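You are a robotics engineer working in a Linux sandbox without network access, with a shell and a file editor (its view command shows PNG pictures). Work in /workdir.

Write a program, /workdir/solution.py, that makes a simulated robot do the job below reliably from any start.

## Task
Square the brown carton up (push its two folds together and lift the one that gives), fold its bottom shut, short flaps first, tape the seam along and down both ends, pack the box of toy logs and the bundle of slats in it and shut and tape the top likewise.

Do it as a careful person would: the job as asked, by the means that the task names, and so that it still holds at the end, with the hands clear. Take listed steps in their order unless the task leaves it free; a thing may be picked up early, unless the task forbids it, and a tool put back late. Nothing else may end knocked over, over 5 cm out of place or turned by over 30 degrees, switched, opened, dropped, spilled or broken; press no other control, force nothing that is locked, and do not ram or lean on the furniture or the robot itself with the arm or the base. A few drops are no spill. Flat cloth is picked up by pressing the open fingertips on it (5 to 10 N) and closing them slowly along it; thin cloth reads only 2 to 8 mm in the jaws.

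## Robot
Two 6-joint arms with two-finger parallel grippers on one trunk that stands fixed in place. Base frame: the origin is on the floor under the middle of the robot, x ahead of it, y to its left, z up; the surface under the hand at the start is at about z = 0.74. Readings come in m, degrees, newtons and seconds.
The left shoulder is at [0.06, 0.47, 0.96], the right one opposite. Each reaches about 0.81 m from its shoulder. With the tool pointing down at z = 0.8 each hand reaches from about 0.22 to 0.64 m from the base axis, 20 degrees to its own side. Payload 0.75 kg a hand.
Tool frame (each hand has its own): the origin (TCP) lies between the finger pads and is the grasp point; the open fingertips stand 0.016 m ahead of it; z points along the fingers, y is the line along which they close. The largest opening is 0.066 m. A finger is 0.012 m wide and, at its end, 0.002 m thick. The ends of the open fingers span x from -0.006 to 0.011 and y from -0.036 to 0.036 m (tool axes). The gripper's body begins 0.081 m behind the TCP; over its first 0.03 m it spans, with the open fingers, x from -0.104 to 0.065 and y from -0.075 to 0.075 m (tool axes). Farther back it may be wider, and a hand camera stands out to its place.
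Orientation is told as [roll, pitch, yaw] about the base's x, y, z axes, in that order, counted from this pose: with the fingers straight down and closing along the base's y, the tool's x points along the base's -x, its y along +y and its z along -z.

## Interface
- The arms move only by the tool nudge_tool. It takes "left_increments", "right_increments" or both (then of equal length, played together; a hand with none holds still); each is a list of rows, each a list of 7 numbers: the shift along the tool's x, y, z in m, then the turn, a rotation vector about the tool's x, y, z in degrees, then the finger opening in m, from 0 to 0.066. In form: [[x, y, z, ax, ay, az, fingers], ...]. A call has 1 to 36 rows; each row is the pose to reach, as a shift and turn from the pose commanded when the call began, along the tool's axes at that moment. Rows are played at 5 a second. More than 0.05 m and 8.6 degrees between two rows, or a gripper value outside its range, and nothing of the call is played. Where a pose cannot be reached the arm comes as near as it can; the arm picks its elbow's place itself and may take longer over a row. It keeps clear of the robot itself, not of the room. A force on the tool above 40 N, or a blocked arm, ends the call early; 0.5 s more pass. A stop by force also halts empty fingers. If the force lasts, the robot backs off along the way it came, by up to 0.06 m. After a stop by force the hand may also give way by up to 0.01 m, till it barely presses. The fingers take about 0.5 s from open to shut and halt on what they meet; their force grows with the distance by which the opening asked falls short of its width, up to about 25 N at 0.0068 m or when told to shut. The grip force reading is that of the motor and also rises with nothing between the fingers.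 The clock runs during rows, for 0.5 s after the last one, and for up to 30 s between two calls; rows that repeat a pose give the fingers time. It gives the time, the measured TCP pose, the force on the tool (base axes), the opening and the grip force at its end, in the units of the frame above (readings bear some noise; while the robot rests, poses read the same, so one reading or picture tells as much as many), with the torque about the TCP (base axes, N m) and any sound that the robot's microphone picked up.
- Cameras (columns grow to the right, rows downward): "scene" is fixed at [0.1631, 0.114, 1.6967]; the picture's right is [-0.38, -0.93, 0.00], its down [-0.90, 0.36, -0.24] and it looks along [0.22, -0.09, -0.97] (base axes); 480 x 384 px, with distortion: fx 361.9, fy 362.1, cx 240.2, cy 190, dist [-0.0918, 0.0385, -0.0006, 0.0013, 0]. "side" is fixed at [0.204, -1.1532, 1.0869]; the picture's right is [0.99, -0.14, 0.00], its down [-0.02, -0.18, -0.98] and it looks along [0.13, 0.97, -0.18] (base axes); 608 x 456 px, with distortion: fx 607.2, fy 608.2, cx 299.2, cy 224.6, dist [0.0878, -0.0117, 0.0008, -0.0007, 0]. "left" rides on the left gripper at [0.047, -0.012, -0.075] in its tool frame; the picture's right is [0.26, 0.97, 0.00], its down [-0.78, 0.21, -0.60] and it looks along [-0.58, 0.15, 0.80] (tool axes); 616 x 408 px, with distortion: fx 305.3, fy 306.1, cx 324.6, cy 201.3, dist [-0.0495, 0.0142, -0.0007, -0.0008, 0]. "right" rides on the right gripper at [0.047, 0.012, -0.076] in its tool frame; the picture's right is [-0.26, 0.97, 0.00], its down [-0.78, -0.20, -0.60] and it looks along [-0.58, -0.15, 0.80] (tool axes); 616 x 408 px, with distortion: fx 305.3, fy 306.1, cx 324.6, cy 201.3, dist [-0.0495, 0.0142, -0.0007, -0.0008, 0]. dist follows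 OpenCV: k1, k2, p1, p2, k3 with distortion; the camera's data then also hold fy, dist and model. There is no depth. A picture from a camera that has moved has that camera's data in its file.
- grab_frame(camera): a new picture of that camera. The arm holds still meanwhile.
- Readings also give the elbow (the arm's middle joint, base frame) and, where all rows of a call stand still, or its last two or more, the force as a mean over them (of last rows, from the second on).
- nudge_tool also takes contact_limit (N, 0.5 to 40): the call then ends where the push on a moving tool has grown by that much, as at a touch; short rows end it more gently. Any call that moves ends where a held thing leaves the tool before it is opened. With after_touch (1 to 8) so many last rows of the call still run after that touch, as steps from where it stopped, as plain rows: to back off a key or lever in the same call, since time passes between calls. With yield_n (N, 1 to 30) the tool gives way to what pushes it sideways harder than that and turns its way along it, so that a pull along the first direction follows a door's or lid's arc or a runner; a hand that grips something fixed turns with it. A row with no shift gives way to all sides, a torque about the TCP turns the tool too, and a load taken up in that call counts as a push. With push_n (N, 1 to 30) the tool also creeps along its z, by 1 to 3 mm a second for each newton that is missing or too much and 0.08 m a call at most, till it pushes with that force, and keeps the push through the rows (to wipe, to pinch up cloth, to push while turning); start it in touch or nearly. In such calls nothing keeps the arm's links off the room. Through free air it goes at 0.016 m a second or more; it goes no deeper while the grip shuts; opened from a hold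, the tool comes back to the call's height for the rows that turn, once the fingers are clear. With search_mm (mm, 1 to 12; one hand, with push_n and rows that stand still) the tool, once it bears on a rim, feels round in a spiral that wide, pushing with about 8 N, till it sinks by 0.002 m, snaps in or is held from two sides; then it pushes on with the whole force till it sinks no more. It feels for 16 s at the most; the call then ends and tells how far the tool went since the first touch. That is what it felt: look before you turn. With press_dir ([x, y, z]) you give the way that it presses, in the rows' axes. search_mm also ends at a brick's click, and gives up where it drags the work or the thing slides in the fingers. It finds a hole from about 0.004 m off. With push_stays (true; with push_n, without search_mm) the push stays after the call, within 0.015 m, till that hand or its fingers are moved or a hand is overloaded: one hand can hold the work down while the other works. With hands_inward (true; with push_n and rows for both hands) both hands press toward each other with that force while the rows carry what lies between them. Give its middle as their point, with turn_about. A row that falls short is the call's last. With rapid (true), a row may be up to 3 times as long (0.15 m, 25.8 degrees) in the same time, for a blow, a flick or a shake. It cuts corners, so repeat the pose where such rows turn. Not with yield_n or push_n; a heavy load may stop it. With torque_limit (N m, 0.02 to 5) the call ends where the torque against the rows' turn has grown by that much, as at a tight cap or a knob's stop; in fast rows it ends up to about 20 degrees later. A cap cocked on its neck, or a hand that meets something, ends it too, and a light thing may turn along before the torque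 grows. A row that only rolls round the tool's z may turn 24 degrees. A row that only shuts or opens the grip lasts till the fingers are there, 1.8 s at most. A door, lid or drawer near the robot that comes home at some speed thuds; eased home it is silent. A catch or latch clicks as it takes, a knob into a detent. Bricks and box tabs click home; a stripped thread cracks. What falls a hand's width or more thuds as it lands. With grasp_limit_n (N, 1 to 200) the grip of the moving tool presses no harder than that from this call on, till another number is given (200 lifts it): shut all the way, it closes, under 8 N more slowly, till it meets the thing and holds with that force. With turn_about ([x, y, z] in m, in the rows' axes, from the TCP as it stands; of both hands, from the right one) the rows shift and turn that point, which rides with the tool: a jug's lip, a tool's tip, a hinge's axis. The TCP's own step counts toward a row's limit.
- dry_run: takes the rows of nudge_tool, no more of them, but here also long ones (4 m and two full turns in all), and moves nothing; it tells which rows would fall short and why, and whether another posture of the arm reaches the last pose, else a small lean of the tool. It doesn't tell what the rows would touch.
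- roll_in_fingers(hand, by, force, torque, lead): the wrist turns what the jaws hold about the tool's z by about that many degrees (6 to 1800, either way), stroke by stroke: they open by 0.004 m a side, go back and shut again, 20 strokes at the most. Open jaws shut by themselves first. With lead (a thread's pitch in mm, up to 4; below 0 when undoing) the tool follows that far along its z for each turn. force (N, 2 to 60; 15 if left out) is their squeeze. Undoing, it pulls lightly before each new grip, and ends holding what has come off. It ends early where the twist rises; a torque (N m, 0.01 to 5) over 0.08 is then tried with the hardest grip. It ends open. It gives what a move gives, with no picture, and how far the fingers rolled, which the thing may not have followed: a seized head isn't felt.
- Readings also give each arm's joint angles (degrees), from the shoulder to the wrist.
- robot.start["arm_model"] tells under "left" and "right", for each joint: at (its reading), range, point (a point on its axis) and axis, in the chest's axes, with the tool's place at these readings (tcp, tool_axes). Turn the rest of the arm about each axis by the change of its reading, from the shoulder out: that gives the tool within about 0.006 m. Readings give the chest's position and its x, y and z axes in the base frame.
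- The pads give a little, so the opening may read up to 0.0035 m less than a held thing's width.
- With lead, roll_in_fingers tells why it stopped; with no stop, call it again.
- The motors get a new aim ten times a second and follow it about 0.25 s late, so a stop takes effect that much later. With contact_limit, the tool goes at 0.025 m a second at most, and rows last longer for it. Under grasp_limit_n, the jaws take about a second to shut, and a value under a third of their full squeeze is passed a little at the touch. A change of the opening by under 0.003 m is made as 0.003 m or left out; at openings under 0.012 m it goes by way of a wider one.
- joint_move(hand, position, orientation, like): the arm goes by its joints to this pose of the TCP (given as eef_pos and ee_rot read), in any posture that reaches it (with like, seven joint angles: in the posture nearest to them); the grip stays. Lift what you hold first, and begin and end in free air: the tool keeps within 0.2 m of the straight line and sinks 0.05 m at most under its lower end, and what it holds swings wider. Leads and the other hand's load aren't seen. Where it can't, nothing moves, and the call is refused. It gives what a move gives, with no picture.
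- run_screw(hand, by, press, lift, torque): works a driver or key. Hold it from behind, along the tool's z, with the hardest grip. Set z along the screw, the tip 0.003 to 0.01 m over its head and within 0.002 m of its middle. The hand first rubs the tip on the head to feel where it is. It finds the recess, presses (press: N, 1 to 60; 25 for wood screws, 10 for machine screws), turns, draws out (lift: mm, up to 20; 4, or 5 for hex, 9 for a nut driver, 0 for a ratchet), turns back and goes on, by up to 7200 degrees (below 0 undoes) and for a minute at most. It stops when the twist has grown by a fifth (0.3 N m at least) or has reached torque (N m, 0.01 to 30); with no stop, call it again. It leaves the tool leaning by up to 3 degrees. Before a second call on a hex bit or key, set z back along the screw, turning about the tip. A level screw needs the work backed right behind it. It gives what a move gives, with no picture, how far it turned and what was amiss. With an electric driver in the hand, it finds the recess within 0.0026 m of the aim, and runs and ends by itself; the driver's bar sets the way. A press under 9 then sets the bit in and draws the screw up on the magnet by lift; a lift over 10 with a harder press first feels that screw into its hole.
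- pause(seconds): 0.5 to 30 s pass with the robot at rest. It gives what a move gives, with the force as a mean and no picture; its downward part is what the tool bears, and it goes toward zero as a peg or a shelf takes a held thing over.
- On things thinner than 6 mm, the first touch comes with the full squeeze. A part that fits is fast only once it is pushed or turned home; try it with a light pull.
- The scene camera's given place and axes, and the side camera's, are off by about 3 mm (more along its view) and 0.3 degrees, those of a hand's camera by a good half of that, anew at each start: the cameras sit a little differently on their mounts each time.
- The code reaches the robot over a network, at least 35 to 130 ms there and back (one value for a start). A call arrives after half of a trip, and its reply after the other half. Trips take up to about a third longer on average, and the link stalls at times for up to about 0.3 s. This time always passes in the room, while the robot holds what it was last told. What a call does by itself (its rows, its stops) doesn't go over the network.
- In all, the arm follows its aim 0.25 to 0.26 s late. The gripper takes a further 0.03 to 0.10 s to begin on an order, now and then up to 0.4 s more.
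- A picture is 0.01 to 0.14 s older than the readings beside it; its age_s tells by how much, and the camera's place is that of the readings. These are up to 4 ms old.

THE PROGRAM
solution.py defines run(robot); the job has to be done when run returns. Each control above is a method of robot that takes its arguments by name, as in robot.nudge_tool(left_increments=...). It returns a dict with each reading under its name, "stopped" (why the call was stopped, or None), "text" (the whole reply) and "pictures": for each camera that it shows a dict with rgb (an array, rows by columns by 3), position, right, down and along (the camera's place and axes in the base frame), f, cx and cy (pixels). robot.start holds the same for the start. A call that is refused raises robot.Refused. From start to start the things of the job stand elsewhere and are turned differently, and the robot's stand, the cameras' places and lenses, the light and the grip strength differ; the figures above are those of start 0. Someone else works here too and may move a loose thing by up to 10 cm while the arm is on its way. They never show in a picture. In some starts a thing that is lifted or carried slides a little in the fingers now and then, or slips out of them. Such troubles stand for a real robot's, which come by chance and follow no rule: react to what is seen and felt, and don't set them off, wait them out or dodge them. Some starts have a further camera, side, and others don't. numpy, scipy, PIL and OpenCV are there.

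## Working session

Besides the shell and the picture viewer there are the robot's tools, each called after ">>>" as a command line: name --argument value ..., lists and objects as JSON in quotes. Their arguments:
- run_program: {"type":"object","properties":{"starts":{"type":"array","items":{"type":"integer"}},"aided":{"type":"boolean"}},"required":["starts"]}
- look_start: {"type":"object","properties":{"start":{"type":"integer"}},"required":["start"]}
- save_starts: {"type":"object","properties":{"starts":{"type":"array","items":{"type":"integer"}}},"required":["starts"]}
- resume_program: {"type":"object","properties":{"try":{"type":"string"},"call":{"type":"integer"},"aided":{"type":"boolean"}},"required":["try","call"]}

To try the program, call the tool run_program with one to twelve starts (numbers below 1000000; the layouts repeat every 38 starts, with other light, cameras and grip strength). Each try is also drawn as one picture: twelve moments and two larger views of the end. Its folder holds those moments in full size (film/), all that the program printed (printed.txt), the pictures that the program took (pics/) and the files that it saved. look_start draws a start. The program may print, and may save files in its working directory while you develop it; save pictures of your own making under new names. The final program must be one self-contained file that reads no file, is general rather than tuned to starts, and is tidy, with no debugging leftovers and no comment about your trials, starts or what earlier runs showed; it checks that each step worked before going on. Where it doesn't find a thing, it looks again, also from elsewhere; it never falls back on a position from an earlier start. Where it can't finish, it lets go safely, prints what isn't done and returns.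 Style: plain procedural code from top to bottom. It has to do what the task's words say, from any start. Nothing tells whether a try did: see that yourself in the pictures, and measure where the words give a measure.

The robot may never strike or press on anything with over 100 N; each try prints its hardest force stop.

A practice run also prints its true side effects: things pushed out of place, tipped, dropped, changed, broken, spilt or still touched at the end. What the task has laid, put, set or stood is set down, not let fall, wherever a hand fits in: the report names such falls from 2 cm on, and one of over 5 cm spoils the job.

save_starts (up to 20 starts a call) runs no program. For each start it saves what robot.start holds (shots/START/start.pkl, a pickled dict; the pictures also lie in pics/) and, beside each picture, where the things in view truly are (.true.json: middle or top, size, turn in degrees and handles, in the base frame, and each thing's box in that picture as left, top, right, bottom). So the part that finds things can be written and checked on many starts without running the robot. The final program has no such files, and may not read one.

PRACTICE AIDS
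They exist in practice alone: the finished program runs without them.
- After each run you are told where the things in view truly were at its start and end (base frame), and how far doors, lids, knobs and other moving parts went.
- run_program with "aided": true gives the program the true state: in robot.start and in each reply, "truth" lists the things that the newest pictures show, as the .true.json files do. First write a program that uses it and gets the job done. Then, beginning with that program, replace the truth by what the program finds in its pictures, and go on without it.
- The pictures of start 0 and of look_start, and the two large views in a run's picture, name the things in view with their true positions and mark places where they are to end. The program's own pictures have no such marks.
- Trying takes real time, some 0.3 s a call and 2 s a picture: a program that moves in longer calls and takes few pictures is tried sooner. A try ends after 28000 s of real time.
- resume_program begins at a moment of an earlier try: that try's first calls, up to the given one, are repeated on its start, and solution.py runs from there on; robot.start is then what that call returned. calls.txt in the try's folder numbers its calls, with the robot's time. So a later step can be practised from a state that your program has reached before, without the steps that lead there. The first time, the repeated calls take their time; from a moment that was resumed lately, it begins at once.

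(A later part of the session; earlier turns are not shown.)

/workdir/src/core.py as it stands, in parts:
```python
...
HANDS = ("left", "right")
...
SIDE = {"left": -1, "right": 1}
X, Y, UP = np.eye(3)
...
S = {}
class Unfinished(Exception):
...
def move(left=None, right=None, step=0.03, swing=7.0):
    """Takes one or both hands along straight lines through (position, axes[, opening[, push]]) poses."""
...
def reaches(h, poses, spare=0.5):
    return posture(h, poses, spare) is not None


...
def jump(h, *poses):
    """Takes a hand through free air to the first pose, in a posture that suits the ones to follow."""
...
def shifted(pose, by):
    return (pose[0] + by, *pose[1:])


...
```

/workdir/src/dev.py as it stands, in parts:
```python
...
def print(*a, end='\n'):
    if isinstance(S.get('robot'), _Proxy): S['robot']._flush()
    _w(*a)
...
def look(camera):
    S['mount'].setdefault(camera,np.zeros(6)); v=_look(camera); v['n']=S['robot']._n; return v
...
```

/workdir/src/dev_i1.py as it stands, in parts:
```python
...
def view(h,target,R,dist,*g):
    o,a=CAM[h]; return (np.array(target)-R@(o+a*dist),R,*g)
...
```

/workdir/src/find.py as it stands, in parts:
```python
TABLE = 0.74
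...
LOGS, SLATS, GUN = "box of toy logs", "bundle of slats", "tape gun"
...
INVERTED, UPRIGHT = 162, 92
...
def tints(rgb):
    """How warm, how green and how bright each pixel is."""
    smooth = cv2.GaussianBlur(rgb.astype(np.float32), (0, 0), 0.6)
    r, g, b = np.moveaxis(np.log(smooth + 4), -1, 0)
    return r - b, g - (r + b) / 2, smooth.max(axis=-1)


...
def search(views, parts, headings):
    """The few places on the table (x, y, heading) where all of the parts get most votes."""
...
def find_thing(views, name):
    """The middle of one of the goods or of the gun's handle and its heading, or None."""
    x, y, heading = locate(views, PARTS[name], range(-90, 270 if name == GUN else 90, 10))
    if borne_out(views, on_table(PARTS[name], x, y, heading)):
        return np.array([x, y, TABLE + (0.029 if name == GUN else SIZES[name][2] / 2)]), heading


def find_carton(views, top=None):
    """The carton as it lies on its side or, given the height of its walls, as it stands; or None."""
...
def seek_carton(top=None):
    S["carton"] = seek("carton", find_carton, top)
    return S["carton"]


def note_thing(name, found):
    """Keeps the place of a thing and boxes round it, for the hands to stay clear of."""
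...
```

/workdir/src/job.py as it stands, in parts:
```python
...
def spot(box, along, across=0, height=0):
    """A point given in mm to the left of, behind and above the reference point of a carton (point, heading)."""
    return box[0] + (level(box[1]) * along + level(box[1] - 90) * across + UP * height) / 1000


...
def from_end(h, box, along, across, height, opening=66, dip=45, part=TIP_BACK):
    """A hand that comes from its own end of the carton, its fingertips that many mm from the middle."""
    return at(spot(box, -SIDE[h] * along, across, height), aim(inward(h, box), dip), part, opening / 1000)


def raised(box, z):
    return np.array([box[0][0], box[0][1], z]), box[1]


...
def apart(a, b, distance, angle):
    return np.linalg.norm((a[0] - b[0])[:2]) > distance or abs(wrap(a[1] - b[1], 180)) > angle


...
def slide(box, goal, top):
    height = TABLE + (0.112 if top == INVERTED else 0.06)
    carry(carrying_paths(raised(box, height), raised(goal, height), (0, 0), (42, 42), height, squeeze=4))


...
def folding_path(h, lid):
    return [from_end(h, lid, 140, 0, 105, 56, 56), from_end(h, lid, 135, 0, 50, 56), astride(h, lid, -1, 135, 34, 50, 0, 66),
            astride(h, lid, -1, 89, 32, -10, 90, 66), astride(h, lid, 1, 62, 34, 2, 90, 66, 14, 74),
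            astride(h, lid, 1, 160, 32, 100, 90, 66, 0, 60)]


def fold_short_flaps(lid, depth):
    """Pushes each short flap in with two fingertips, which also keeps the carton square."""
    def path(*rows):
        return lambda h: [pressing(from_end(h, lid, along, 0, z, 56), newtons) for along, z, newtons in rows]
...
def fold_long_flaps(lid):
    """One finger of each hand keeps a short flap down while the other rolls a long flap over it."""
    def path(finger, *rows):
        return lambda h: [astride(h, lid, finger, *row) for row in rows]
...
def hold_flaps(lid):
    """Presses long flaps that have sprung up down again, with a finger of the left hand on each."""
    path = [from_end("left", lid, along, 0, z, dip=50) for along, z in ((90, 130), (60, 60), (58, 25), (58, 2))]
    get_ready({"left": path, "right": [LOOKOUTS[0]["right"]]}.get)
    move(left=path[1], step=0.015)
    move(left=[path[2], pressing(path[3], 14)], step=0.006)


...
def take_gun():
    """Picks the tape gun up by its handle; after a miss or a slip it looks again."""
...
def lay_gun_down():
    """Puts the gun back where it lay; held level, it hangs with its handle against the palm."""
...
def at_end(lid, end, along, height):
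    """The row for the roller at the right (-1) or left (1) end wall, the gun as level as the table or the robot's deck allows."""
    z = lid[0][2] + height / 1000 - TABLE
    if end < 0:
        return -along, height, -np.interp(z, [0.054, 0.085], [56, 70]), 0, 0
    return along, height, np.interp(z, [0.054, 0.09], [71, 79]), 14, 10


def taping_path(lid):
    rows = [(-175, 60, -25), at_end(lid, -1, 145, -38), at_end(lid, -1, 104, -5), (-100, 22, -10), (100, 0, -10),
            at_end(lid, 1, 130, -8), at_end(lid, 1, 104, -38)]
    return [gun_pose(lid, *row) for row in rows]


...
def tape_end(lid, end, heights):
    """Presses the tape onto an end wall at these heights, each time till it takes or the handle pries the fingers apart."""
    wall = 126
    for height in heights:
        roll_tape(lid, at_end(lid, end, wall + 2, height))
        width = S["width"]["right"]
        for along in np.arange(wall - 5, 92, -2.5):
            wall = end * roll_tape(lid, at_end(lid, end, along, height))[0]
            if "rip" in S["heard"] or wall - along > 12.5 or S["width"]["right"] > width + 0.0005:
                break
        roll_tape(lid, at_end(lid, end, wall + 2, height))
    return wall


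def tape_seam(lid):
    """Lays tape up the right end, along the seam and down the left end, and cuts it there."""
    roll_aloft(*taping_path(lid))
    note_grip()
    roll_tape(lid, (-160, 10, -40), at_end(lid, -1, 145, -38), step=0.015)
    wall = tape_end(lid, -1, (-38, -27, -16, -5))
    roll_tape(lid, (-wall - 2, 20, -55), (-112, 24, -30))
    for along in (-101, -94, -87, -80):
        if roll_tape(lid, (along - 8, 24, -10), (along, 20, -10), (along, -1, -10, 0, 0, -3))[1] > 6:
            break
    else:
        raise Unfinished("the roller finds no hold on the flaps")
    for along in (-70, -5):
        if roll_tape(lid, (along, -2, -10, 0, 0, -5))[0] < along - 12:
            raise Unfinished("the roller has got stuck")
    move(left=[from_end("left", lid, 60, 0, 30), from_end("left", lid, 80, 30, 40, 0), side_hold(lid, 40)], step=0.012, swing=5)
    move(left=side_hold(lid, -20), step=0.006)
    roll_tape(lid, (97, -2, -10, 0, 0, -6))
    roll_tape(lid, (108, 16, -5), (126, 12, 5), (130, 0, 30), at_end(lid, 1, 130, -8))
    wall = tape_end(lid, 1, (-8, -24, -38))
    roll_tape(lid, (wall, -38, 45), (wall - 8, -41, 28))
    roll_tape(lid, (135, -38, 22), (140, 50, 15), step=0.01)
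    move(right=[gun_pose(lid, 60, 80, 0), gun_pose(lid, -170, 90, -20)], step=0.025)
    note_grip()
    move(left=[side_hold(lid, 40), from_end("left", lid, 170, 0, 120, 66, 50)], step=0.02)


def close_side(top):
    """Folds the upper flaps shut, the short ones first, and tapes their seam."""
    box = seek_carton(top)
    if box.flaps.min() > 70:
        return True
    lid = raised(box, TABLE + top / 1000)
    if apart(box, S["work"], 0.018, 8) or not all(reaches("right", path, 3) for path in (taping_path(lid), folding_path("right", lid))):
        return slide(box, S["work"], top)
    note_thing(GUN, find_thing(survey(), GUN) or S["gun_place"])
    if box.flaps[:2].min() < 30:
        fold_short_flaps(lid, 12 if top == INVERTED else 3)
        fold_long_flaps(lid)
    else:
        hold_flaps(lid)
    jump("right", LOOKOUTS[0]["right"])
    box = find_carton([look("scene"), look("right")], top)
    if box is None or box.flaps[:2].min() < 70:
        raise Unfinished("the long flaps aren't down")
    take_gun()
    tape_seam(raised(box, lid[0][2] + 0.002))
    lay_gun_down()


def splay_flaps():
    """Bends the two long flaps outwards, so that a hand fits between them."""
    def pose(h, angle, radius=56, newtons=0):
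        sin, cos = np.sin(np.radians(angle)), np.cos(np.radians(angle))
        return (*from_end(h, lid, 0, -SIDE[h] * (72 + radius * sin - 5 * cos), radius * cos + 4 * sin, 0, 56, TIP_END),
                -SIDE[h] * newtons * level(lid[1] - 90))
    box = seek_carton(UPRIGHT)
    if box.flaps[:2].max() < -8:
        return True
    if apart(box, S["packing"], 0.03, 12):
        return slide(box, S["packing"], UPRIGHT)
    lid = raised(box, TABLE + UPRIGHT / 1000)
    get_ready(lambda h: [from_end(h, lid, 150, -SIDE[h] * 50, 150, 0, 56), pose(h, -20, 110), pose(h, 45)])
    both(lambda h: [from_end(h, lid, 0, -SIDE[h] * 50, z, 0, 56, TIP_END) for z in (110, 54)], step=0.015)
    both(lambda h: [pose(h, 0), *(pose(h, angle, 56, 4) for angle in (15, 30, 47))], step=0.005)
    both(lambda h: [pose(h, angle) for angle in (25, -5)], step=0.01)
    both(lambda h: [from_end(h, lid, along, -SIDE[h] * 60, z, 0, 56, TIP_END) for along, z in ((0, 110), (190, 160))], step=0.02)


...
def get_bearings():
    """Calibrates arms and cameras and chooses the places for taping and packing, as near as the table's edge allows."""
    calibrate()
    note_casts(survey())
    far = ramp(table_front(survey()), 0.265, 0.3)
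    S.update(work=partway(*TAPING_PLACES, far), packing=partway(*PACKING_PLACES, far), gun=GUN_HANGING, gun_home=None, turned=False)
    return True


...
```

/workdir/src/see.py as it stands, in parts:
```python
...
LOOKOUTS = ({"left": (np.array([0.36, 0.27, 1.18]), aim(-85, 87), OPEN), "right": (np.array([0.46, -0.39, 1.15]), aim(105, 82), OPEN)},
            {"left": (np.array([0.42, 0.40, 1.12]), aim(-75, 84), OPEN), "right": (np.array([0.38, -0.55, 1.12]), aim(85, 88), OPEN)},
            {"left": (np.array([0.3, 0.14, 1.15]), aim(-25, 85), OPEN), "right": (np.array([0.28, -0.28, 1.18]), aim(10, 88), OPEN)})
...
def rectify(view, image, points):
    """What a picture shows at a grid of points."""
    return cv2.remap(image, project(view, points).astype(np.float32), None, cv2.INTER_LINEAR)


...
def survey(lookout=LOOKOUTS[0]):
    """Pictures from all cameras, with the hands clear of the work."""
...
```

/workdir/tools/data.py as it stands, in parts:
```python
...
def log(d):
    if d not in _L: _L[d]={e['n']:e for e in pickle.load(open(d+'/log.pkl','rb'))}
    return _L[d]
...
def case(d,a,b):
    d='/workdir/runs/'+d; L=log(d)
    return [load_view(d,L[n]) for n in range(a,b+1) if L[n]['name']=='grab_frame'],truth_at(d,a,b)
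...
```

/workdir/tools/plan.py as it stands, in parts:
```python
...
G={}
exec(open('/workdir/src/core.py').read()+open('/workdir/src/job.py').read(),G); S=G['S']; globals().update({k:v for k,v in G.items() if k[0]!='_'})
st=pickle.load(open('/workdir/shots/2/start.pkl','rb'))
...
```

View /workdir/v/a.png

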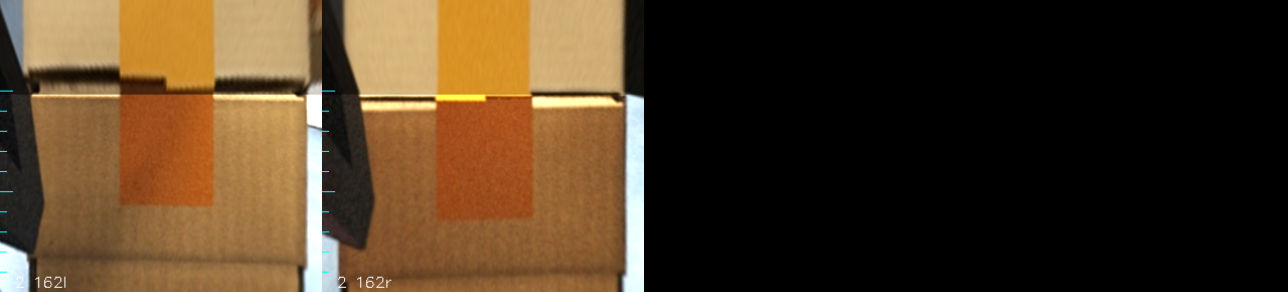

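```bash
cd /workdir && python3 - <<'E'
s=open('src/job.py').read()
s=s.replace("[56, 70]), 0, 0","[56, 64]), 0, 0").replace("(-38, -27, -16, -5))","(-37, -21, -2))").replace("(-8, -24, -38))","(-5, -21, -35))").replace("wall - along > 12.5","wall - along > 11.5")
open('src/job.py','w').write(s)
E
cat > tools/tapechk.py <<'E'
import sys; sys.path.insert(0,'/workdir/tools')
from data import *
def prof(v,lid,pts):
    P=np.array([[spot(lid,a,c,h) for c in (-44,-38,-32,-14,-7,0,7,14,32,38,44)] for a,h in pts])
    w=rectify(v,tints(v['rgb'])[0],P); return np.median(w[:,3:8],1)-np.maximum(np.median(w[:,:3],1),np.median(w[:,8:],1))
for d in sorted(glob.glob('/workdir/runs/089_*')+glob.glob('/workdir/runs/09[34]*')):
    box=None
    for l in open(d+'/log.txt'):
        m=re.search(r'FIND carton\d+ pics (\d+)-(\d+).*-> \[ *(-?\d+) +(-?\d+)\] y(\d+).* f\[ *(-?\d+)',l)
        if m: box=(np.array([int(m[3])/1000,int(m[4])/1000,TABLE]),int(m[5])); pics=int(m[1]),int(m[2]); fl=int(m[6])
        m=re.search(r'CLOSEUP (\d+) (\w+) (\d+)',l)
        if m and fl>70:
            b=os.path.basename(d); v=case(b,int(m[3]),int(m[3]))[0][0]; lid=raised(box,TABLE+int(m[1])/1000); s=-SIDE[m[2]]
            f=lambda p:' '.join('%3d'%(100*x) for x in p)
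            print(b[:3],b.split('start')[1].ljust(2),m[1].ljust(3),m[2][0],f(prof(v,lid,[(s*110,-h) for h in range(4,60,6)])),end=' || ')
            if m[2]=='left': print(f(prof(case(b,*pics)[0][0],lid,[(a,2) for a in range(-98,99,14)])))
            else: print(f(prof(case(b,*pics)[0][2],lid,[(a,2) for a in range(-98,99,14)])))
E
python3 tools/tapechk.py
```

```text
089 0  162 l  62  68  68  -1   0  -6  -4  -3  -5  -1 ||  63  52  44  35  27  18   8   0  -7 -15 -21 -27 -32 -35 -41
089 0  162 r   0  -3   0  61  60  57  60  59  57  14 ||  28  29  35  43  50  55  62  70  74  78  82  87  90  94 104
089 18 162 l  -1   0   1   0   0   1   3   2   3   0 || -17  -1  -1   0   0   0  -1  -1   0  -2  -1  -1  -1   0   0
089 18 162 r  75  70  65  62  60  56  53  55  57  46 ||   1  -1  -1  -1  -1   0  -2  -1  -1  -2  -2  -1  -1   0   0
089 28 162 l  65  61  17   0  -1  -2  -3  -1  -2  -3 ||  67  61  55  48  47  40  38  35  30  28  27  27  30  32  33
089 28 162 r  73  75  69  64  64  61  60  59  62  35 ||  28  34  39  46  53  62  67  72  77  81  84  88  93  95  99
089 28 92  l  74  71  71  68  71  35   0   0  -1   0 ||  68  60  55  50  43  41  35  31  27  24  25  21  21  20  25
089 28 92  r  68  66  66  63  63  65  68  63  63  55 ||  15  15  20  25  31  37  41  49  52  60  64  70  75  80  86
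089 33 162 l  84  80  64  -1   1   0   0  -2   0  -1 ||  42  28  17   9   1  -5 -12 -19 -24 -30 -32 -34 -35 -36 -38
089 33 162 r  69  59  55  55  53  54  53  54  56  37 ||  13  18  25  31  38  45  52  57  65  68  73  77  81  86  86
089 33 92  l  75  80  75  77  75  73  70  71  65  -4 ||  35  19  10   2  -4 -12 -19 -24 -29 -32 -34 -36 -38 -38 -36
089 33 92  r  64  62  58  58  58  59  59  56  51  49 ||  -8  -5   0   6  13  20  26  33  38  44  50  56  62  69  73
089 4  162 l  82  85  84  84  81  81  83  81  81   8 ||  -1 -13 -23 -27 -29 -33 -35 -38 -38 -37 -36 -31 -26 -19 -12
089 4  162 r  62  65  59  59  57  60  60  58  59  25 ||   2   8  16  23  30  38  43  50  55  61  67  72  76  82  86
089 5  162 l  76  76  83  80  81  78   0   1   0  -2 ||  10  -3 -14 -21 -25 -29 -34 -38 -40 -42 -41 -39 -37 -36 -30
089 5  162 r  88  58  61  47  56  56  54  59  66  51 ||  10  17  20  30  35  44  51  55  63  71  73  75  83  85  89
089 7  162 l   0   0   0  -2   0  -1  -1  -2  -3   1 || -34  -6  -2  -2  -2  -2  -4  -4  -3  -5  -4  -3  -3  -3   0
089 7  162 r  74  66  64  54  63  69  62  57  60  51 ||  69  18  -1  -2  -2  -3  -4  -5  -5  -4  -4  -4  -4  -4   1
089 7  92  l  -5  -5  -4  -5  -5  -4  -8  -2  -5  -4 ||   0 -10 -19 -24 -29 -32 -35 -37 -39 -40 -41 -39 -36 -34 -29
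089 7  92  r  79  75  75  74  72  74  72  73  63  61 ||  -9  -6   0   7  13  21  29  35  41  45  52  57  63  67  73
093 2  162 l   1   0  49  78  74  50  -1  -2   0   0 ||   6  75  76  77  80  82  84   0  -2  -4  -3  90   5   0   0
093 2  162 r  -2  -1  -1  48  50  43  45  51  50  44 ||   4  22  28  34  40  47  52   9  -1  -1  -1  73  16   0   2
094 2  162 l  76  71  77  70  69  75  67  72  67  -2 ||  81  77  77  79  81  83  84  87  87  88  91  93  95  97  91
094 2  162 r 107  62  59  56  49  50  43  43  47  46 ||  14  17  25  33  39  45  50  55  62  66  74  77  81  87  79
```

```bash
cd /workdir && cat >> src/find.py <<'E'


def tape_contrast(view, lid, places):
    """How much warmer the line of the seam looks than the card beside it, at these (along, height) places."""
    points = np.array([[spot(lid, along, across, height) for across in (-44, -38, -32, -14, -7, 0, 7, 14, 32, 38, 44)]
                       for along, height in places])
    near, middle, far = (np.median(part, axis=1) for part in np.split(rectify(view, tints(view["rgb"])[0], points), [3, 8], axis=1))
    return np.median([middle - near, middle - far, 0 * middle], axis=0)
E
python3 - <<'E'
s=open('/workdir/src/job.py').read()
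a=s.index('def close_side(top):'); b=s.index('def splay_flaps():')
s=s[:a]+'''def is_taped(lid, depth):
    """Whether tape runs along the whole seam and that many mm down both ends, as seen from close by."""
    views = list(survey())
    for h in HANDS:
        poses = (from_end(h, lid, along, 0, 10, 66, dip) for along, dip in ((215, 62), (200, 72), (185, 80), (175, 62), (165, 45)))
        path = next((path for path in ([shifted(pose, UP * 0.08), pose] for pose in poses) if reaches(h, path, 2)), None)
        if path is None:
            return False
        jump(h, *path)
        move(**{h: path[1]})
        views.append(look(h))
        move(**{h: path[0]})
        if tape_contrast(views[-1], lid, [(-110 * SIDE[h], -down) for down in range(8, depth, 6)]).min() < 0.2:
            return False
    seam = [(along, 2) for along in range(-99, 100, 9)]
    return np.sum(np.abs([tape_contrast(view, lid, seam) for view in views]).max(axis=0) < 0.15) < 2


def close_side(top):
    """Folds the upper flaps shut, the short ones first, and tapes their seam."""
    box = seek_carton(top)
    lid = raised(box, TABLE + top / 1000)
    if box.flaps.min() > 70 and is_taped(lid, 33 if S["strips"].count(top) < 3 else 15):
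        return True
    if apart(box, S["work"], 0.018, 8) or not all(reaches("right", path, 3) for path in (taping_path(lid), folding_path("right", lid))):
        return slide(box, S["work"], top)
    note_thing(GUN, find_thing(survey(), GUN) or S["gun_place"])
    if box.flaps[:2].min() < 30:
        fold_short_flaps(lid, 12 if top == INVERTED else 3)
        fold_long_flaps(lid)
    else:
        hold_flaps(lid)
    jump("right", LOOKOUTS[0]["right"])
    box = find_carton([look("scene"), look("right")], top)
    if box is None or box.flaps[:2].min() < 70:
        raise Unfinished("the long flaps aren't down")
    take_gun()
    tape_seam(raised(box, lid[0][2] + 0.002))
    S["strips"].append(top)
    lay_gun_down()


'''+s[b:]
s=s.replace("gun_home=None, turned=False)","gun_home=None, turned=False, strips=[])")
open('/workdir/src/job.py','w').write(s)
E
cut -c1-150 runs/089_start9/log.txt | awk '/-- take_gun/{n++} n==1' | grep -v '^#[0-9]* t[0-9]*$' | head -44; echo; for s in 7 33; do grep -B7 "can't reach the tape gun" runs/089_start$s/log.txt | grep -v '^#[0-9]* t[0-9]*$' | cut -c1-170; done
```

```text
-- take_gun
#174 t352 | r [459 -392 1151] e[-1 -2 1] a0.2 F[2 0 -2] w63.7
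#175 t354 | r [331 -406 938] e[0 0 0] a0.7 F[5 4 -1] w63.7
  FIND gun pics 176-177 [85/4/0 81/3/0] -> [ 301 -385] y-18 err[-2  2] 0.3
#178 t356 | r [331 -408 938] e[1 -1 0] a0.1 F[6 5 0] w63.7
#179 t358 | r [334 -398 808] e[-2 -2 50] a1.6 F[0 1 3] w63.7 right hand out of reach, approached as far as the arm can: row 11 (row 11: the arm would 
#180 t360 | r [333 -398 807] e[-3 -3 49] a1.8 F[-1 0 2] w0.0
#181 t364 | r [327 -408 986] e[-3 -1 48] a1.0 F[0 1 -4] w65.9
#182 t365 | r [331 -406 943] e[2 1 5] a0.8 F[0 1 4] w65.9
#183 t366 | r [331 -406 942] e[2 1 4] a0.7 F[2 1 1] w65.9
#184 t367 | r [331 -406 942] e[1 1 4] a0.7 F[1 2 2] w65.9
  FIND gun pics 185-186 [85/4/0 81/3/0] -> [ 301 -385] y-18 err[-2  2] 0.2
#187 t368 | r [329 -408 939] e[0 -1 1] a0.2 F[4 3 0] w65.9
#188 t371 | r [333 -398 809] e[-2 -2 51] a1.6 F[1 1 4] w65.9 right hand out of reach, approached as far as the arm can: row 11 (row 11: the arm would 
#189 t373 | r [332 -399 808] e[-3 -3 50] a1.7 F[0 0 3] w0.0
#190 t377 | r [327 -407 987] e[-3 0 49] a1.0 F[2 0 -5] w65.9
#191 t378 | r [331 -406 944] e[2 2 6] a0.9 F[-1 1 4] w65.9
#192 t379 | r [331 -406 943] e[1 1 5] a0.8 F[-1 0 4] w65.9
#193 t380 | r [331 -406 943] e[1 1 5] a0.8 F[0 1 3] w65.9
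  FIND gun pics 194-195 [85/4/0 81/3/0] -> [ 301 -385] y-18 err[-2  2] 0.3
#196 t381 | r [331 -406 942] e[2 1 4] a0.8 F[0 0 3] w65.9
#197 t384 | r [334 -398 808] e[-1 -2 50] a1.7 F[0 2 2] w65.9 right hand out of reach, approached as far as the arm can: row 11 (row 11: the arm would 
#198 t386 | r [332 -400 806] e[-4 -4 48] a2.1 F[0 0 2] w0.0
#199 t390 | r [327 -406 987] e[-2 0 49] a1.1 F[1 1 -5] w65.9
#200 t391 | r [331 -405 943] e[1 2 5] a0.7 F[-1 1 3] w65.9
#201 t392 | r [330 -405 942] e[1 2 4] a0.6 F[-1 0 4] w65.9
#202 t392 | r [330 -405 942] e[1 1 4] a0.6 F[-1 0 3] w65.9
  FIND gun pics 203-204 [85/4/0 81/3/0] -> [ 301 -385] y-18 err[-2  2] 0.3
#205 t394 | r [330 -406 940] e[0 1 2] a0.1 F[-5 -3 0] w65.9
#206 t396 | r [333 -398 807] e[-2 -2 49] a1.7 F[2 1 3] w65.9 right hand out of reach, approached as far as the arm can: row 11 (row 11: the arm would 
#207 t398 | r [332 -399 806] e[-4 -3 48] a1.8 F[-1 0 1] w0.0
#208 t403 | r [327 -407 986] e[-2 0 48] a1.1 F[0 0 -5] w65.9
#209 t404 | r [331 -405 944] e[1 1 6] a0.9 F[0 1 4] w65.9
#210 t404 | r [331 -405 943] e[1 1 5] a0.9 F[0 1 4] w65.9
#211 t405 | r [331 -406 943] e[1 1 5] a0.9 F[0 1 4] w65.9
  FIND gun pics 212-213 [85/4/0 82/3/0] -> [ 301 -385] y-18 err[-2  2] 0.2
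#214 t406 | r [331 -407 942] e[1 0 4] a0.6 F[-2 -1 1] w65.9
#215 t409 | r [334 -398 808] e[-1 -2 50] a1.6 F[1 1 3] w65.9 right hand out of reach, approached as far as the arm can: row 11 (row 11: the arm would 
#216 t411 | r [333 -399 807] e[-2 -3 49] a1.7 F[0 0 1] w0.0
#217 t415 | r [327 -407 986] e[-3 0 48] a1.1 F[0 0 -5] w65.9
#218 t416 | r [331 -405 944] e[1 2 6] a0.9 F[-1 2 4] w65.9
Trouble: the tape gun can't be picked up
-- let_go
#219 t419 | r [323 -401 1060] e[0 1 0] a0.3 F[2 1 -5] w65.9

  FIND carton92 pics 302-303 [66/0/0 95/0/0] 1.1s -> [ 357 -134] y132 w91 f[91 90 90] err[4 0] 0.7 || bt=90 ft=90 lt=90 rt=90 lw=89 | C[ 353 -134  787] y131 logs[ 366 -14
-- take_gun
#304 t626 | r [459 -391 1151] e[-1 -1 1] a0.2 F[0 0 -5] w63.7
#305 t628 | r [478 -470 1165] e[0 0 0] a0.5 F[9 0 6] w63.7
#306 t635 | r [477 -472 1166] e[-1 -2 0] a0.2 F[2 1 0] w63.7
#307 t638 | r [409 -183 939] e[2 0 1] a0.5 F[-7 -4 -1] w63.7
  FIND gun pics 308-309 [81/0/0 4/4/0] -> [265 120] y-79 err[-146  592] -85.2
Trouble: the right hand can't reach the tape gun's place
  FIND carton92 pics 344-345 [61/0/0 91/0/0] 1.2s -> [ 352 -138] y134 w89 f[91 89 92] err[-4  5] -0.1 || bt=90 ft=90 lt=90 rt=90 lw=92 | C[ 356 -143  787] y134 logs[ 367 
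-- take_gun
#346 t730 | r [461 -390 1151] e[1 0 1] a0.1 F[2 1 -3] w64.0
#347 t732 | r [479 -471 1164] e[1 -1 -1] a0.5 F[8 1 5] w64.0
#348 t739 | r [478 -473 1165] e[0 -3 -1] a0.4 F[5 0 4] w64.0
#349 t742 | r [414 -184 939] e[1 -1 1] a0.3 F[-6 -4 1] w64.0
  FIND gun pics 350-351 [82/0/0 1/1/0] -> [269 109] y-81 err[-77 551] -73.9
Trouble: the right hand can't reach the tape gun's place
```

```bash
cd /workdir && wc -l src/*.py && cat src/core.py
```

```text
   334 src/core.py
   296 src/core_h1.py
   252 src/core_old.py
   181 src/dev.py
   131 src/dev_h1.py
   142 src/dev_i1.py
   133 src/dev_old.py
   247 src/find.py
   157 src/find_i1.py
   621 src/job.py
   274 src/job_h1.py
   440 src/job_i1.py
   582 src/job_j1.py
   153 src/see.py
   164 src/see_old.py
  4107 total
import re
from collections import namedtuple

import cv2
import numpy as np
from scipy.optimize import minimize
from scipy.spatial.transform import Rotation as Rot

HANDS = ("left", "right")
CAMERAS = ("scene", *HANDS)
SIDE = {"left": -1, "right": 1}
X, Y, UP = np.eye(3)
TOOL_DOWN = np.diag([-1.0, 1.0, -1.0])
TOOL_IN_WRIST = np.array([[0.0, 0.0, 1.0], [0.0, 1.0, 0.0], [-1.0, 0.0, 0.0]])
UPPER_ARM, UPPER_BEND, FOREARM, HAND = 0.3059, 11.23, 0.3, 0.1997
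JOINT_LOW = np.array([-175, -104, 13, -173, -103, -173])
JOINT_HIGH = np.array([175, 69, 176, 173, 124, 173])
NEUTRAL = (10.0, -5.0, 95.0, 0.0, 80.0, 0.0)
OPEN = 0.066
HAND_POINTS = np.array([(x, y, z) for xs, ys, zs in (((0.002,), (-0.036, 0.036), (0.016, -0.02, -0.05)),
                                                     ((-0.03, 0.03), (-0.075, -0.025, 0.025, 0.075), (-0.081, -0.14)),
                                                     ((-0.104, -0.07, 0.065), (-0.025, 0.025), (-0.078, -0.115)),
                                                     ((-0.035, 0.035), (-0.035, 0.035), (-0.2,)))
                        for x in xs for y in ys for z in zs])
SLACK = np.array([0.17, 0.3, 0.48, 0.15, 0.27, 0.2])
SAG = np.array([[0, 0, 0], [1.055, 0.754, 0.181], [0, 0.401, 0.035], [0, 0, 0.545], [0, 0, 0.29], [0, 0, 0]])
LOAD_SAG = np.array([0, 1.15, 0.5, 3.5, 2.3, 3.0])
SOFTNESS = np.array([0.26, 0.3, 0.18, 0.7, 0.2, 3.0])
S = {}


class Unfinished(Exception):
    pass


def unit(v):
    return np.asarray(v, float) / np.linalg.norm(v)


def turn(axis, degrees):
    return cv2.Rodrigues(unit(axis) * np.radians(degrees))[0]


def level(heading):
    return np.array([np.cos(np.radians(heading)), np.sin(np.radians(heading)), 0.0])


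def heading_of(v):
    return float(np.degrees(np.arctan2(v[1], v[0])))


def wrap(angle, period=360):
    return (angle + period / 2) % period - period / 2


def aim(heading, dip, roll=0.0):
    """Tool axes with the fingers pointing along heading, dip degrees below the horizon."""
    return turn(UP, heading) @ turn(Y, dip - 90) @ TOOL_DOWN @ turn(UP, roll)


def shoulder(h):
    return np.array([0.06, -0.47 * SIDE[h], 0.96])


def links(h, q):
    """The axes of the six joints, the directions of upper arm, forearm and hand, and the tool's axes."""
    s = SIDE[h]
    waist = turn(UP, s * q[0])
    fore = waist @ turn(Y, q[1] + q[2] - 90) @ turn(X, s * q[3])
    hand = fore @ turn(Y, q[4]) @ turn(X, s * q[5])
    joints = np.array([s * UP, waist[:, 1], waist[:, 1], s * fore[:, 0], fore[:, 1], s * hand[:, 0]])
    return joints, np.array([waist @ turn(Y, q[1] + UPPER_BEND) @ UP, fore[:, 0], hand[:, 0]]), hand @ TOOL_IN_WRIST


def forward(h, q):
    _, limbs, axes = links(h, q)
    return shoulder(h) + np.array([UPPER_ARM, FOREARM, HAND]) @ limbs, axes


def sag(h, q):
    """By how many degrees each joint gives under the weight of the arm and of what the hand carries."""
    joints, limbs, axes = links(h, q)
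    levers = SAG @ limbs
    if S["load"][h] is not None:
        from_wrist = HAND * limbs[2] + axes @ S["load"][h]
        from_elbow = from_wrist + FOREARM * limbs[1]
        from_shoulder = from_elbow + UPPER_ARM * limbs[0]
        levers += LOAD_SAG[:, None] * np.array([from_shoulder] * 2 + [from_elbow] + [from_wrist] * 3)
    return np.sum(joints * np.cross(UP, levers), axis=1)


def strain(h, q, push):
    """By how many degrees each joint has to be led on for the tool to push with the given force."""
    joints, limbs, _ = links(h, q)
    levers = np.cumsum((np.array([[UPPER_ARM], [FOREARM], [HAND]]) * limbs)[::-1], axis=0)[[2, 2, 1, 0, 0, 0]]
    return SOFTNESS * np.sum(joints * np.cross(levers, push), axis=1)


def inverse(h, p, axes, near):
    """Joint angles for a tool pose, nearest to the given ones; None if the arm is too short."""
    s = SIDE[h]
    w = p - HAND * axes[:, 2] - shoulder(h)
    d = np.linalg.norm(w)
    if d >= UPPER_ARM + FOREARM:
        return None
    lift = np.degrees(np.arcsin(w[2] / d) + np.arccos((UPPER_ARM ** 2 + d * d - FOREARM ** 2) / (2 * UPPER_ARM * d)))
    bend = np.degrees(np.arccos((UPPER_ARM ** 2 + FOREARM ** 2 - d * d) / (2 * UPPER_ARM * FOREARM)))
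    arm = [s * heading_of(w), 90 - lift - UPPER_BEND, 180 - bend + UPPER_BEND]
    m = (turn(UP, s * arm[0]) @ turn(Y, arm[1] + arm[2] - 90)).T @ axes @ TOOL_IN_WRIST.T
    a, b, c = np.degrees([np.arctan2(m[1, 0], -m[2, 0]), np.arccos(np.clip(m[0, 0], -1, 1)), np.arctan2(m[0, 1], m[0, 2])])
    ways = [np.array(arm + [s * a, b, s * c]), np.array(arm + [s * a + 180, -b, s * c + 180])]
    ways = sorted((near + wrap(q - near) for q in ways), key=lambda q: np.abs(q - near).sum())
    return ways[0] if within(h, ways[0]) or abs(near[4]) > 20 else wrap(ways[1])


def note(reply):
    """Keeps a reply's readings, with the tool poses corrected by the joints' offsets."""
    for h in HANDS:
        if h + "_eef_pos" in reply:
            axes = Rot.from_euler("xyz", reply[h + "_ee_rot"], degrees=True).as_matrix() @ TOOL_DOWN
            S["read"][h] = (np.array(reply[h + "_eef_pos"]), axes)
            S["joints"][h] = np.delete(reply[h + "_joint angles"], 2)
            S["at"][h] = true_pose(h, S["read"][h], S["joints"][h], S["offset"][h])
            S["force"][h] = np.array(reply[h + "_ft_force"])
            S["width"][h] = reply[h + "_gripper_width"]
    S["heard"] += reply.get("heard", "")
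    S["views"] = None
    return reply


def true_pose(h, read, joints, offset):
    (p0, r0), (p1, r1) = forward(h, joints), forward(h, joints + offset)
    return read[0] + p1 - p0, r1 @ r0.T @ read[1]


def begin(robot):
    S.update(robot=robot, read={}, at={}, joints={}, force={}, width={}, heard="", things={}, cast={}, packed=[], way_back=None,
             mount={camera: np.zeros(6) for camera in CAMERAS},
             offset={h: np.zeros(6) for h in HANDS}, lead={h: np.zeros(6) for h in HANDS},
             grip={h: OPEN for h in HANDS}, push={h: np.zeros(3) for h in HANDS}, load={h: None for h in HANDS})
    note(robot.start)
    S["sent"] = dict(S["read"])
    S["goal"] = dict(S["joints"])
    S["cmd"] = dict(S["at"])


def set_offsets(h, offset):
    S["goal"][h] = S["goal"][h] + offset - S["offset"][h]
    S["offset"][h] = np.array(offset, float)
    S["cmd"][h] = forward(h, S["goal"][h])
    S["at"][h] = true_pose(h, S["read"][h], S["joints"][h], S["offset"][h])


def between(a, b, t):
    swing = Rot.from_matrix(a[1].T @ b[1]).as_rotvec()
    return (a[0] + (b[0] - a[0]) * t, a[1] @ Rot.from_rotvec(swing * t).as_matrix(),
            *(u + (v - u) * t for u, v in zip(a[2:], b[2:])))


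def gap(a, b):
    return np.linalg.norm(b[0] - a[0]), np.degrees(Rot.from_matrix(a[1].T @ b[1]).magnitude())


def within(h, q):
    return q is not None and np.all(JOINT_LOW < q - S["offset"][h]) and np.all(q - S["offset"][h] < JOINT_HIGH)


def plan_rows(h, poses):
    """Turns true poses into rows of (joints, lead against the joints' friction, pose to send, opening)."""
    q, lead, rows = S["goal"][h], S["lead"][h], []
    for p, axes, grip, push in poses:
        new = inverse(h, p, axes, q)
        if not within(h, new):
            raise Unfinished(f"the {h} hand can't reach {np.round(p, 3)}")
        give = sag(h, new)
        slack = SLACK + np.eye(6)[1] * 0.6 * abs(give[1])
        lead = np.clip(lead + 8 * (new - q), -slack, slack)
        q = new
        rows.append((q, lead, forward(h, q - S["offset"][h] - give + lead + strain(h, q, push)), grip, push))
    return rows


def play(rows):
    """Plays planned rows and keeps track of where the command lies afterwards."""
    for k in range(0, len(next(iter(rows.values()))), 36):
        part = {h: r[k:k + 36] for h, r in rows.items()}
        args = {}
        for h, r in part.items():
            p0, r0 = S["sent"][h]
            args[h + "_increments"] = [
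                [*map(float, r0.T @ (p - p0)), *map(float, Rot.from_matrix(r0.T @ axes).as_rotvec(degrees=True)),
                 float(np.clip(grip, 0, OPEN))] for _, _, (p, axes), grip, _ in r]
        reply = note(S["robot"].nudge_tool(**args))
        short = next((f"{key}: {text}" for key, text in reply.items() if "out of reach" in key
                      and max(map(float, re.findall(r"short by ([\d.]+) m", text)), default=1) > 0.012), None)
        if reply["stopped"] or short:
            for h in HANDS if reply["stopped"] else part:
                rest_at(h, S["joints"][h] + S["offset"][h])
            raise Unfinished(reply["stopped"] or short)
        for h, r in part.items():
            S["goal"][h], S["lead"][h], S["sent"][h], S["grip"][h], S["push"][h] = r[-1]
            S["cmd"][h] = forward(h, S["goal"][h])
            S["goal"][h] = inverse(h, *S["cmd"][h], S["joints"][h] + S["offset"][h])


def rest_at(h, q):
    """Notes that the command lies where it holds the arm at these true joint angles."""
    S["goal"][h], S["cmd"][h], S["sent"][h] = q, forward(h, q), forward(h, q - S["offset"][h] - sag(h, q))
    S["lead"][h], S["push"][h] = np.zeros(6), np.zeros(3)


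def move(left=None, right=None, step=0.03, swing=7.0):
    """Takes one or both hands along straight lines through (position, axes[, opening[, push]]) poses."""
    paths = {h: [p] if isinstance(p, tuple) else list(p) for h, p in zip(HANDS, (left, right)) if p is not None}
    last = {h: (*S["cmd"][h], S["grip"][h], S["push"][h]) for h in paths}
    poses = {h: [] for h in paths}
    for k in range(max(map(len, paths.values()))):
        goal = {}
        for h, path in paths.items():
            w = path[min(k, len(path) - 1)]
            w = (*w, None, np.zeros(3)) if len(w) == 2 else (*w, np.zeros(3))[:4]
            goal[h] = tuple(old if new is None else np.asarray(new, float) for old, new in zip(last[h], w))
        n = max(int(max(np.divide(gap(last[h], goal[h]), (step, swing)).max(),
                        np.linalg.norm(goal[h][3] - last[h][3]) / 8) - 1e-6) + 1 for h in paths)
        for h in paths:
            poses[h] += [between(last[h], goal[h], (i + 1) / n) for i in range(n)]
        last = goal
    rows = {h: plan_rows(h, poses[h]) for h in paths}
    for h in rows:
        sent = [S["sent"][h]] + [row[2] for row in rows[h]]
        if step > 0.002 and any(d > 0.048 or a > 8.4 for d, a in map(gap, sent, sent[1:])):
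            return move(left, right, 0.7 * step, 0.7 * swing)
    play(rows)


def follow(h, q, poses):
    """The joint angles along a path begun in posture q, or None where a joint leaves its range or has to race."""
    way, last = [q], poses[0]
    for pose in poses[1:]:
        d, a = gap(last, pose)
        n = int(max(d / 0.02, a / 6)) + 1
        for i in range(n):
            way.append(inverse(h, *between(last[:2], pose[:2], (i + 1) / n), way[-1]))
            if not within(h, way[-1]) or np.abs(way[-1] - way[-2]).max() > 45:
                return None
        last = pose
    return np.array(way)


def posture(h, poses, spare=0.5):
    """The joint angles at the first pose from which the arm gets through the others best, or None."""
    q = inverse(h, *poses[0][:2], np.zeros(6))
    options = []
    for start in [] if q is None else (q, wrap(q * [1, 1, 1, 1, -1, 1] + [0, 0, 0, 180, 0, 180])):
        way = follow(h, start, poses) if within(h, start) else None
        if way is not None:
            room = np.minimum(way - S["offset"][h] - JOINT_LOW, JOINT_HIGH - way + S["offset"][h])
            if room.min() > spare:
                cost = np.abs(start - S["goal"][h]).max() - 8 * min(room[:, 3:].min(), 25) + 60 * (start[4] < 0)
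                options.append((cost, start))
    return min(options, key=lambda option: option[0])[1] if options else None


def reaches(h, poses, spare=0.5):
    return posture(h, poses, spare) is not None


def glide(h, q):
    """Turns all joints evenly to these angles."""
    steps = int(np.abs(q - S["goal"][h]).max() / 6) + 2
    move(**{h: [forward(h, angles) for angles in np.linspace(S["goal"][h], q, steps)[1:]]}, step=0.04, swing=8)


def swing_to(h, q):
    """Takes an arm by its joints to these joint angles; tells whether the robot found a way."""
    p, axes = forward(h, q - S["offset"][h] - sag(h, q))
    try:
        reply = note(S["robot"].joint_move(
            hand=h, position=p.tolist(), like=np.insert(q, 2, 0).tolist(),
            orientation=Rot.from_matrix(axes @ TOOL_DOWN).as_euler("xyz", degrees=True).tolist()))
    except S["robot"].Refused:
        return False
    if reply["stopped"]:
        for hand in HANDS:
            rest_at(hand, S["joints"][hand] + S["offset"][hand])
        raise Unfinished(reply["stopped"])
    rest_at(h, q)
    return True


def jump(h, *poses):
    """Takes a hand through free air to the first pose, in a posture that suits the ones to follow."""
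    q = posture(h, poses)
    if q is None:
        raise Unfinished(f"the {h} hand can't reach {np.round(poses[0][0], 3)} and go on from there")
    way = follow(h, S["goal"][h], [S["cmd"][h], poses[0]])
    if way is not None and np.abs(way[-1] - q).max() < 1 and np.abs(np.diff(way, axis=0)).max() < 20:
        move(**{h: poses[0]}, step=0.04, swing=8)
    elif swing_to(h, q) or swing_to(h, np.array(NEUTRAL)) and swing_to(h, q):
        move(**{h: poses[0]})
    else:
        raise Unfinished(f"the {h} arm finds no way to {np.round(poses[0][0], 3)}")


def hand_points(poses):
    return np.concatenate([pose[0] + HAND_POINTS @ pose[1].T for pose in poses])


def clearance(points, without=None):
    """How near the points come to the things that have been seen."""
    return min((np.abs((points - centre) @ axes) - size / 2).max(axis=1).min()
               for name, (centre, axes, size) in S["things"].items() if name != without)


def at(point, axes, part, *opening):
    """The tool pose that brings a part of the hand, given in the tool's axes, to a point."""
    return (point - axes @ part, axes, *opening)


def where(h, part):
    return S["at"][h][0] + S["at"][h][1] @ part


def shifted(pose, by):
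    return (pose[0] + by, *pose[1:])


def pressing(pose, newtons):
    return (*pose[:3], -UP * newtons)


def both(path, **options):
    """Moves both hands along the path that a function gives for each."""
    move(**{h: path(h) for h in HANDS}, **options)
```

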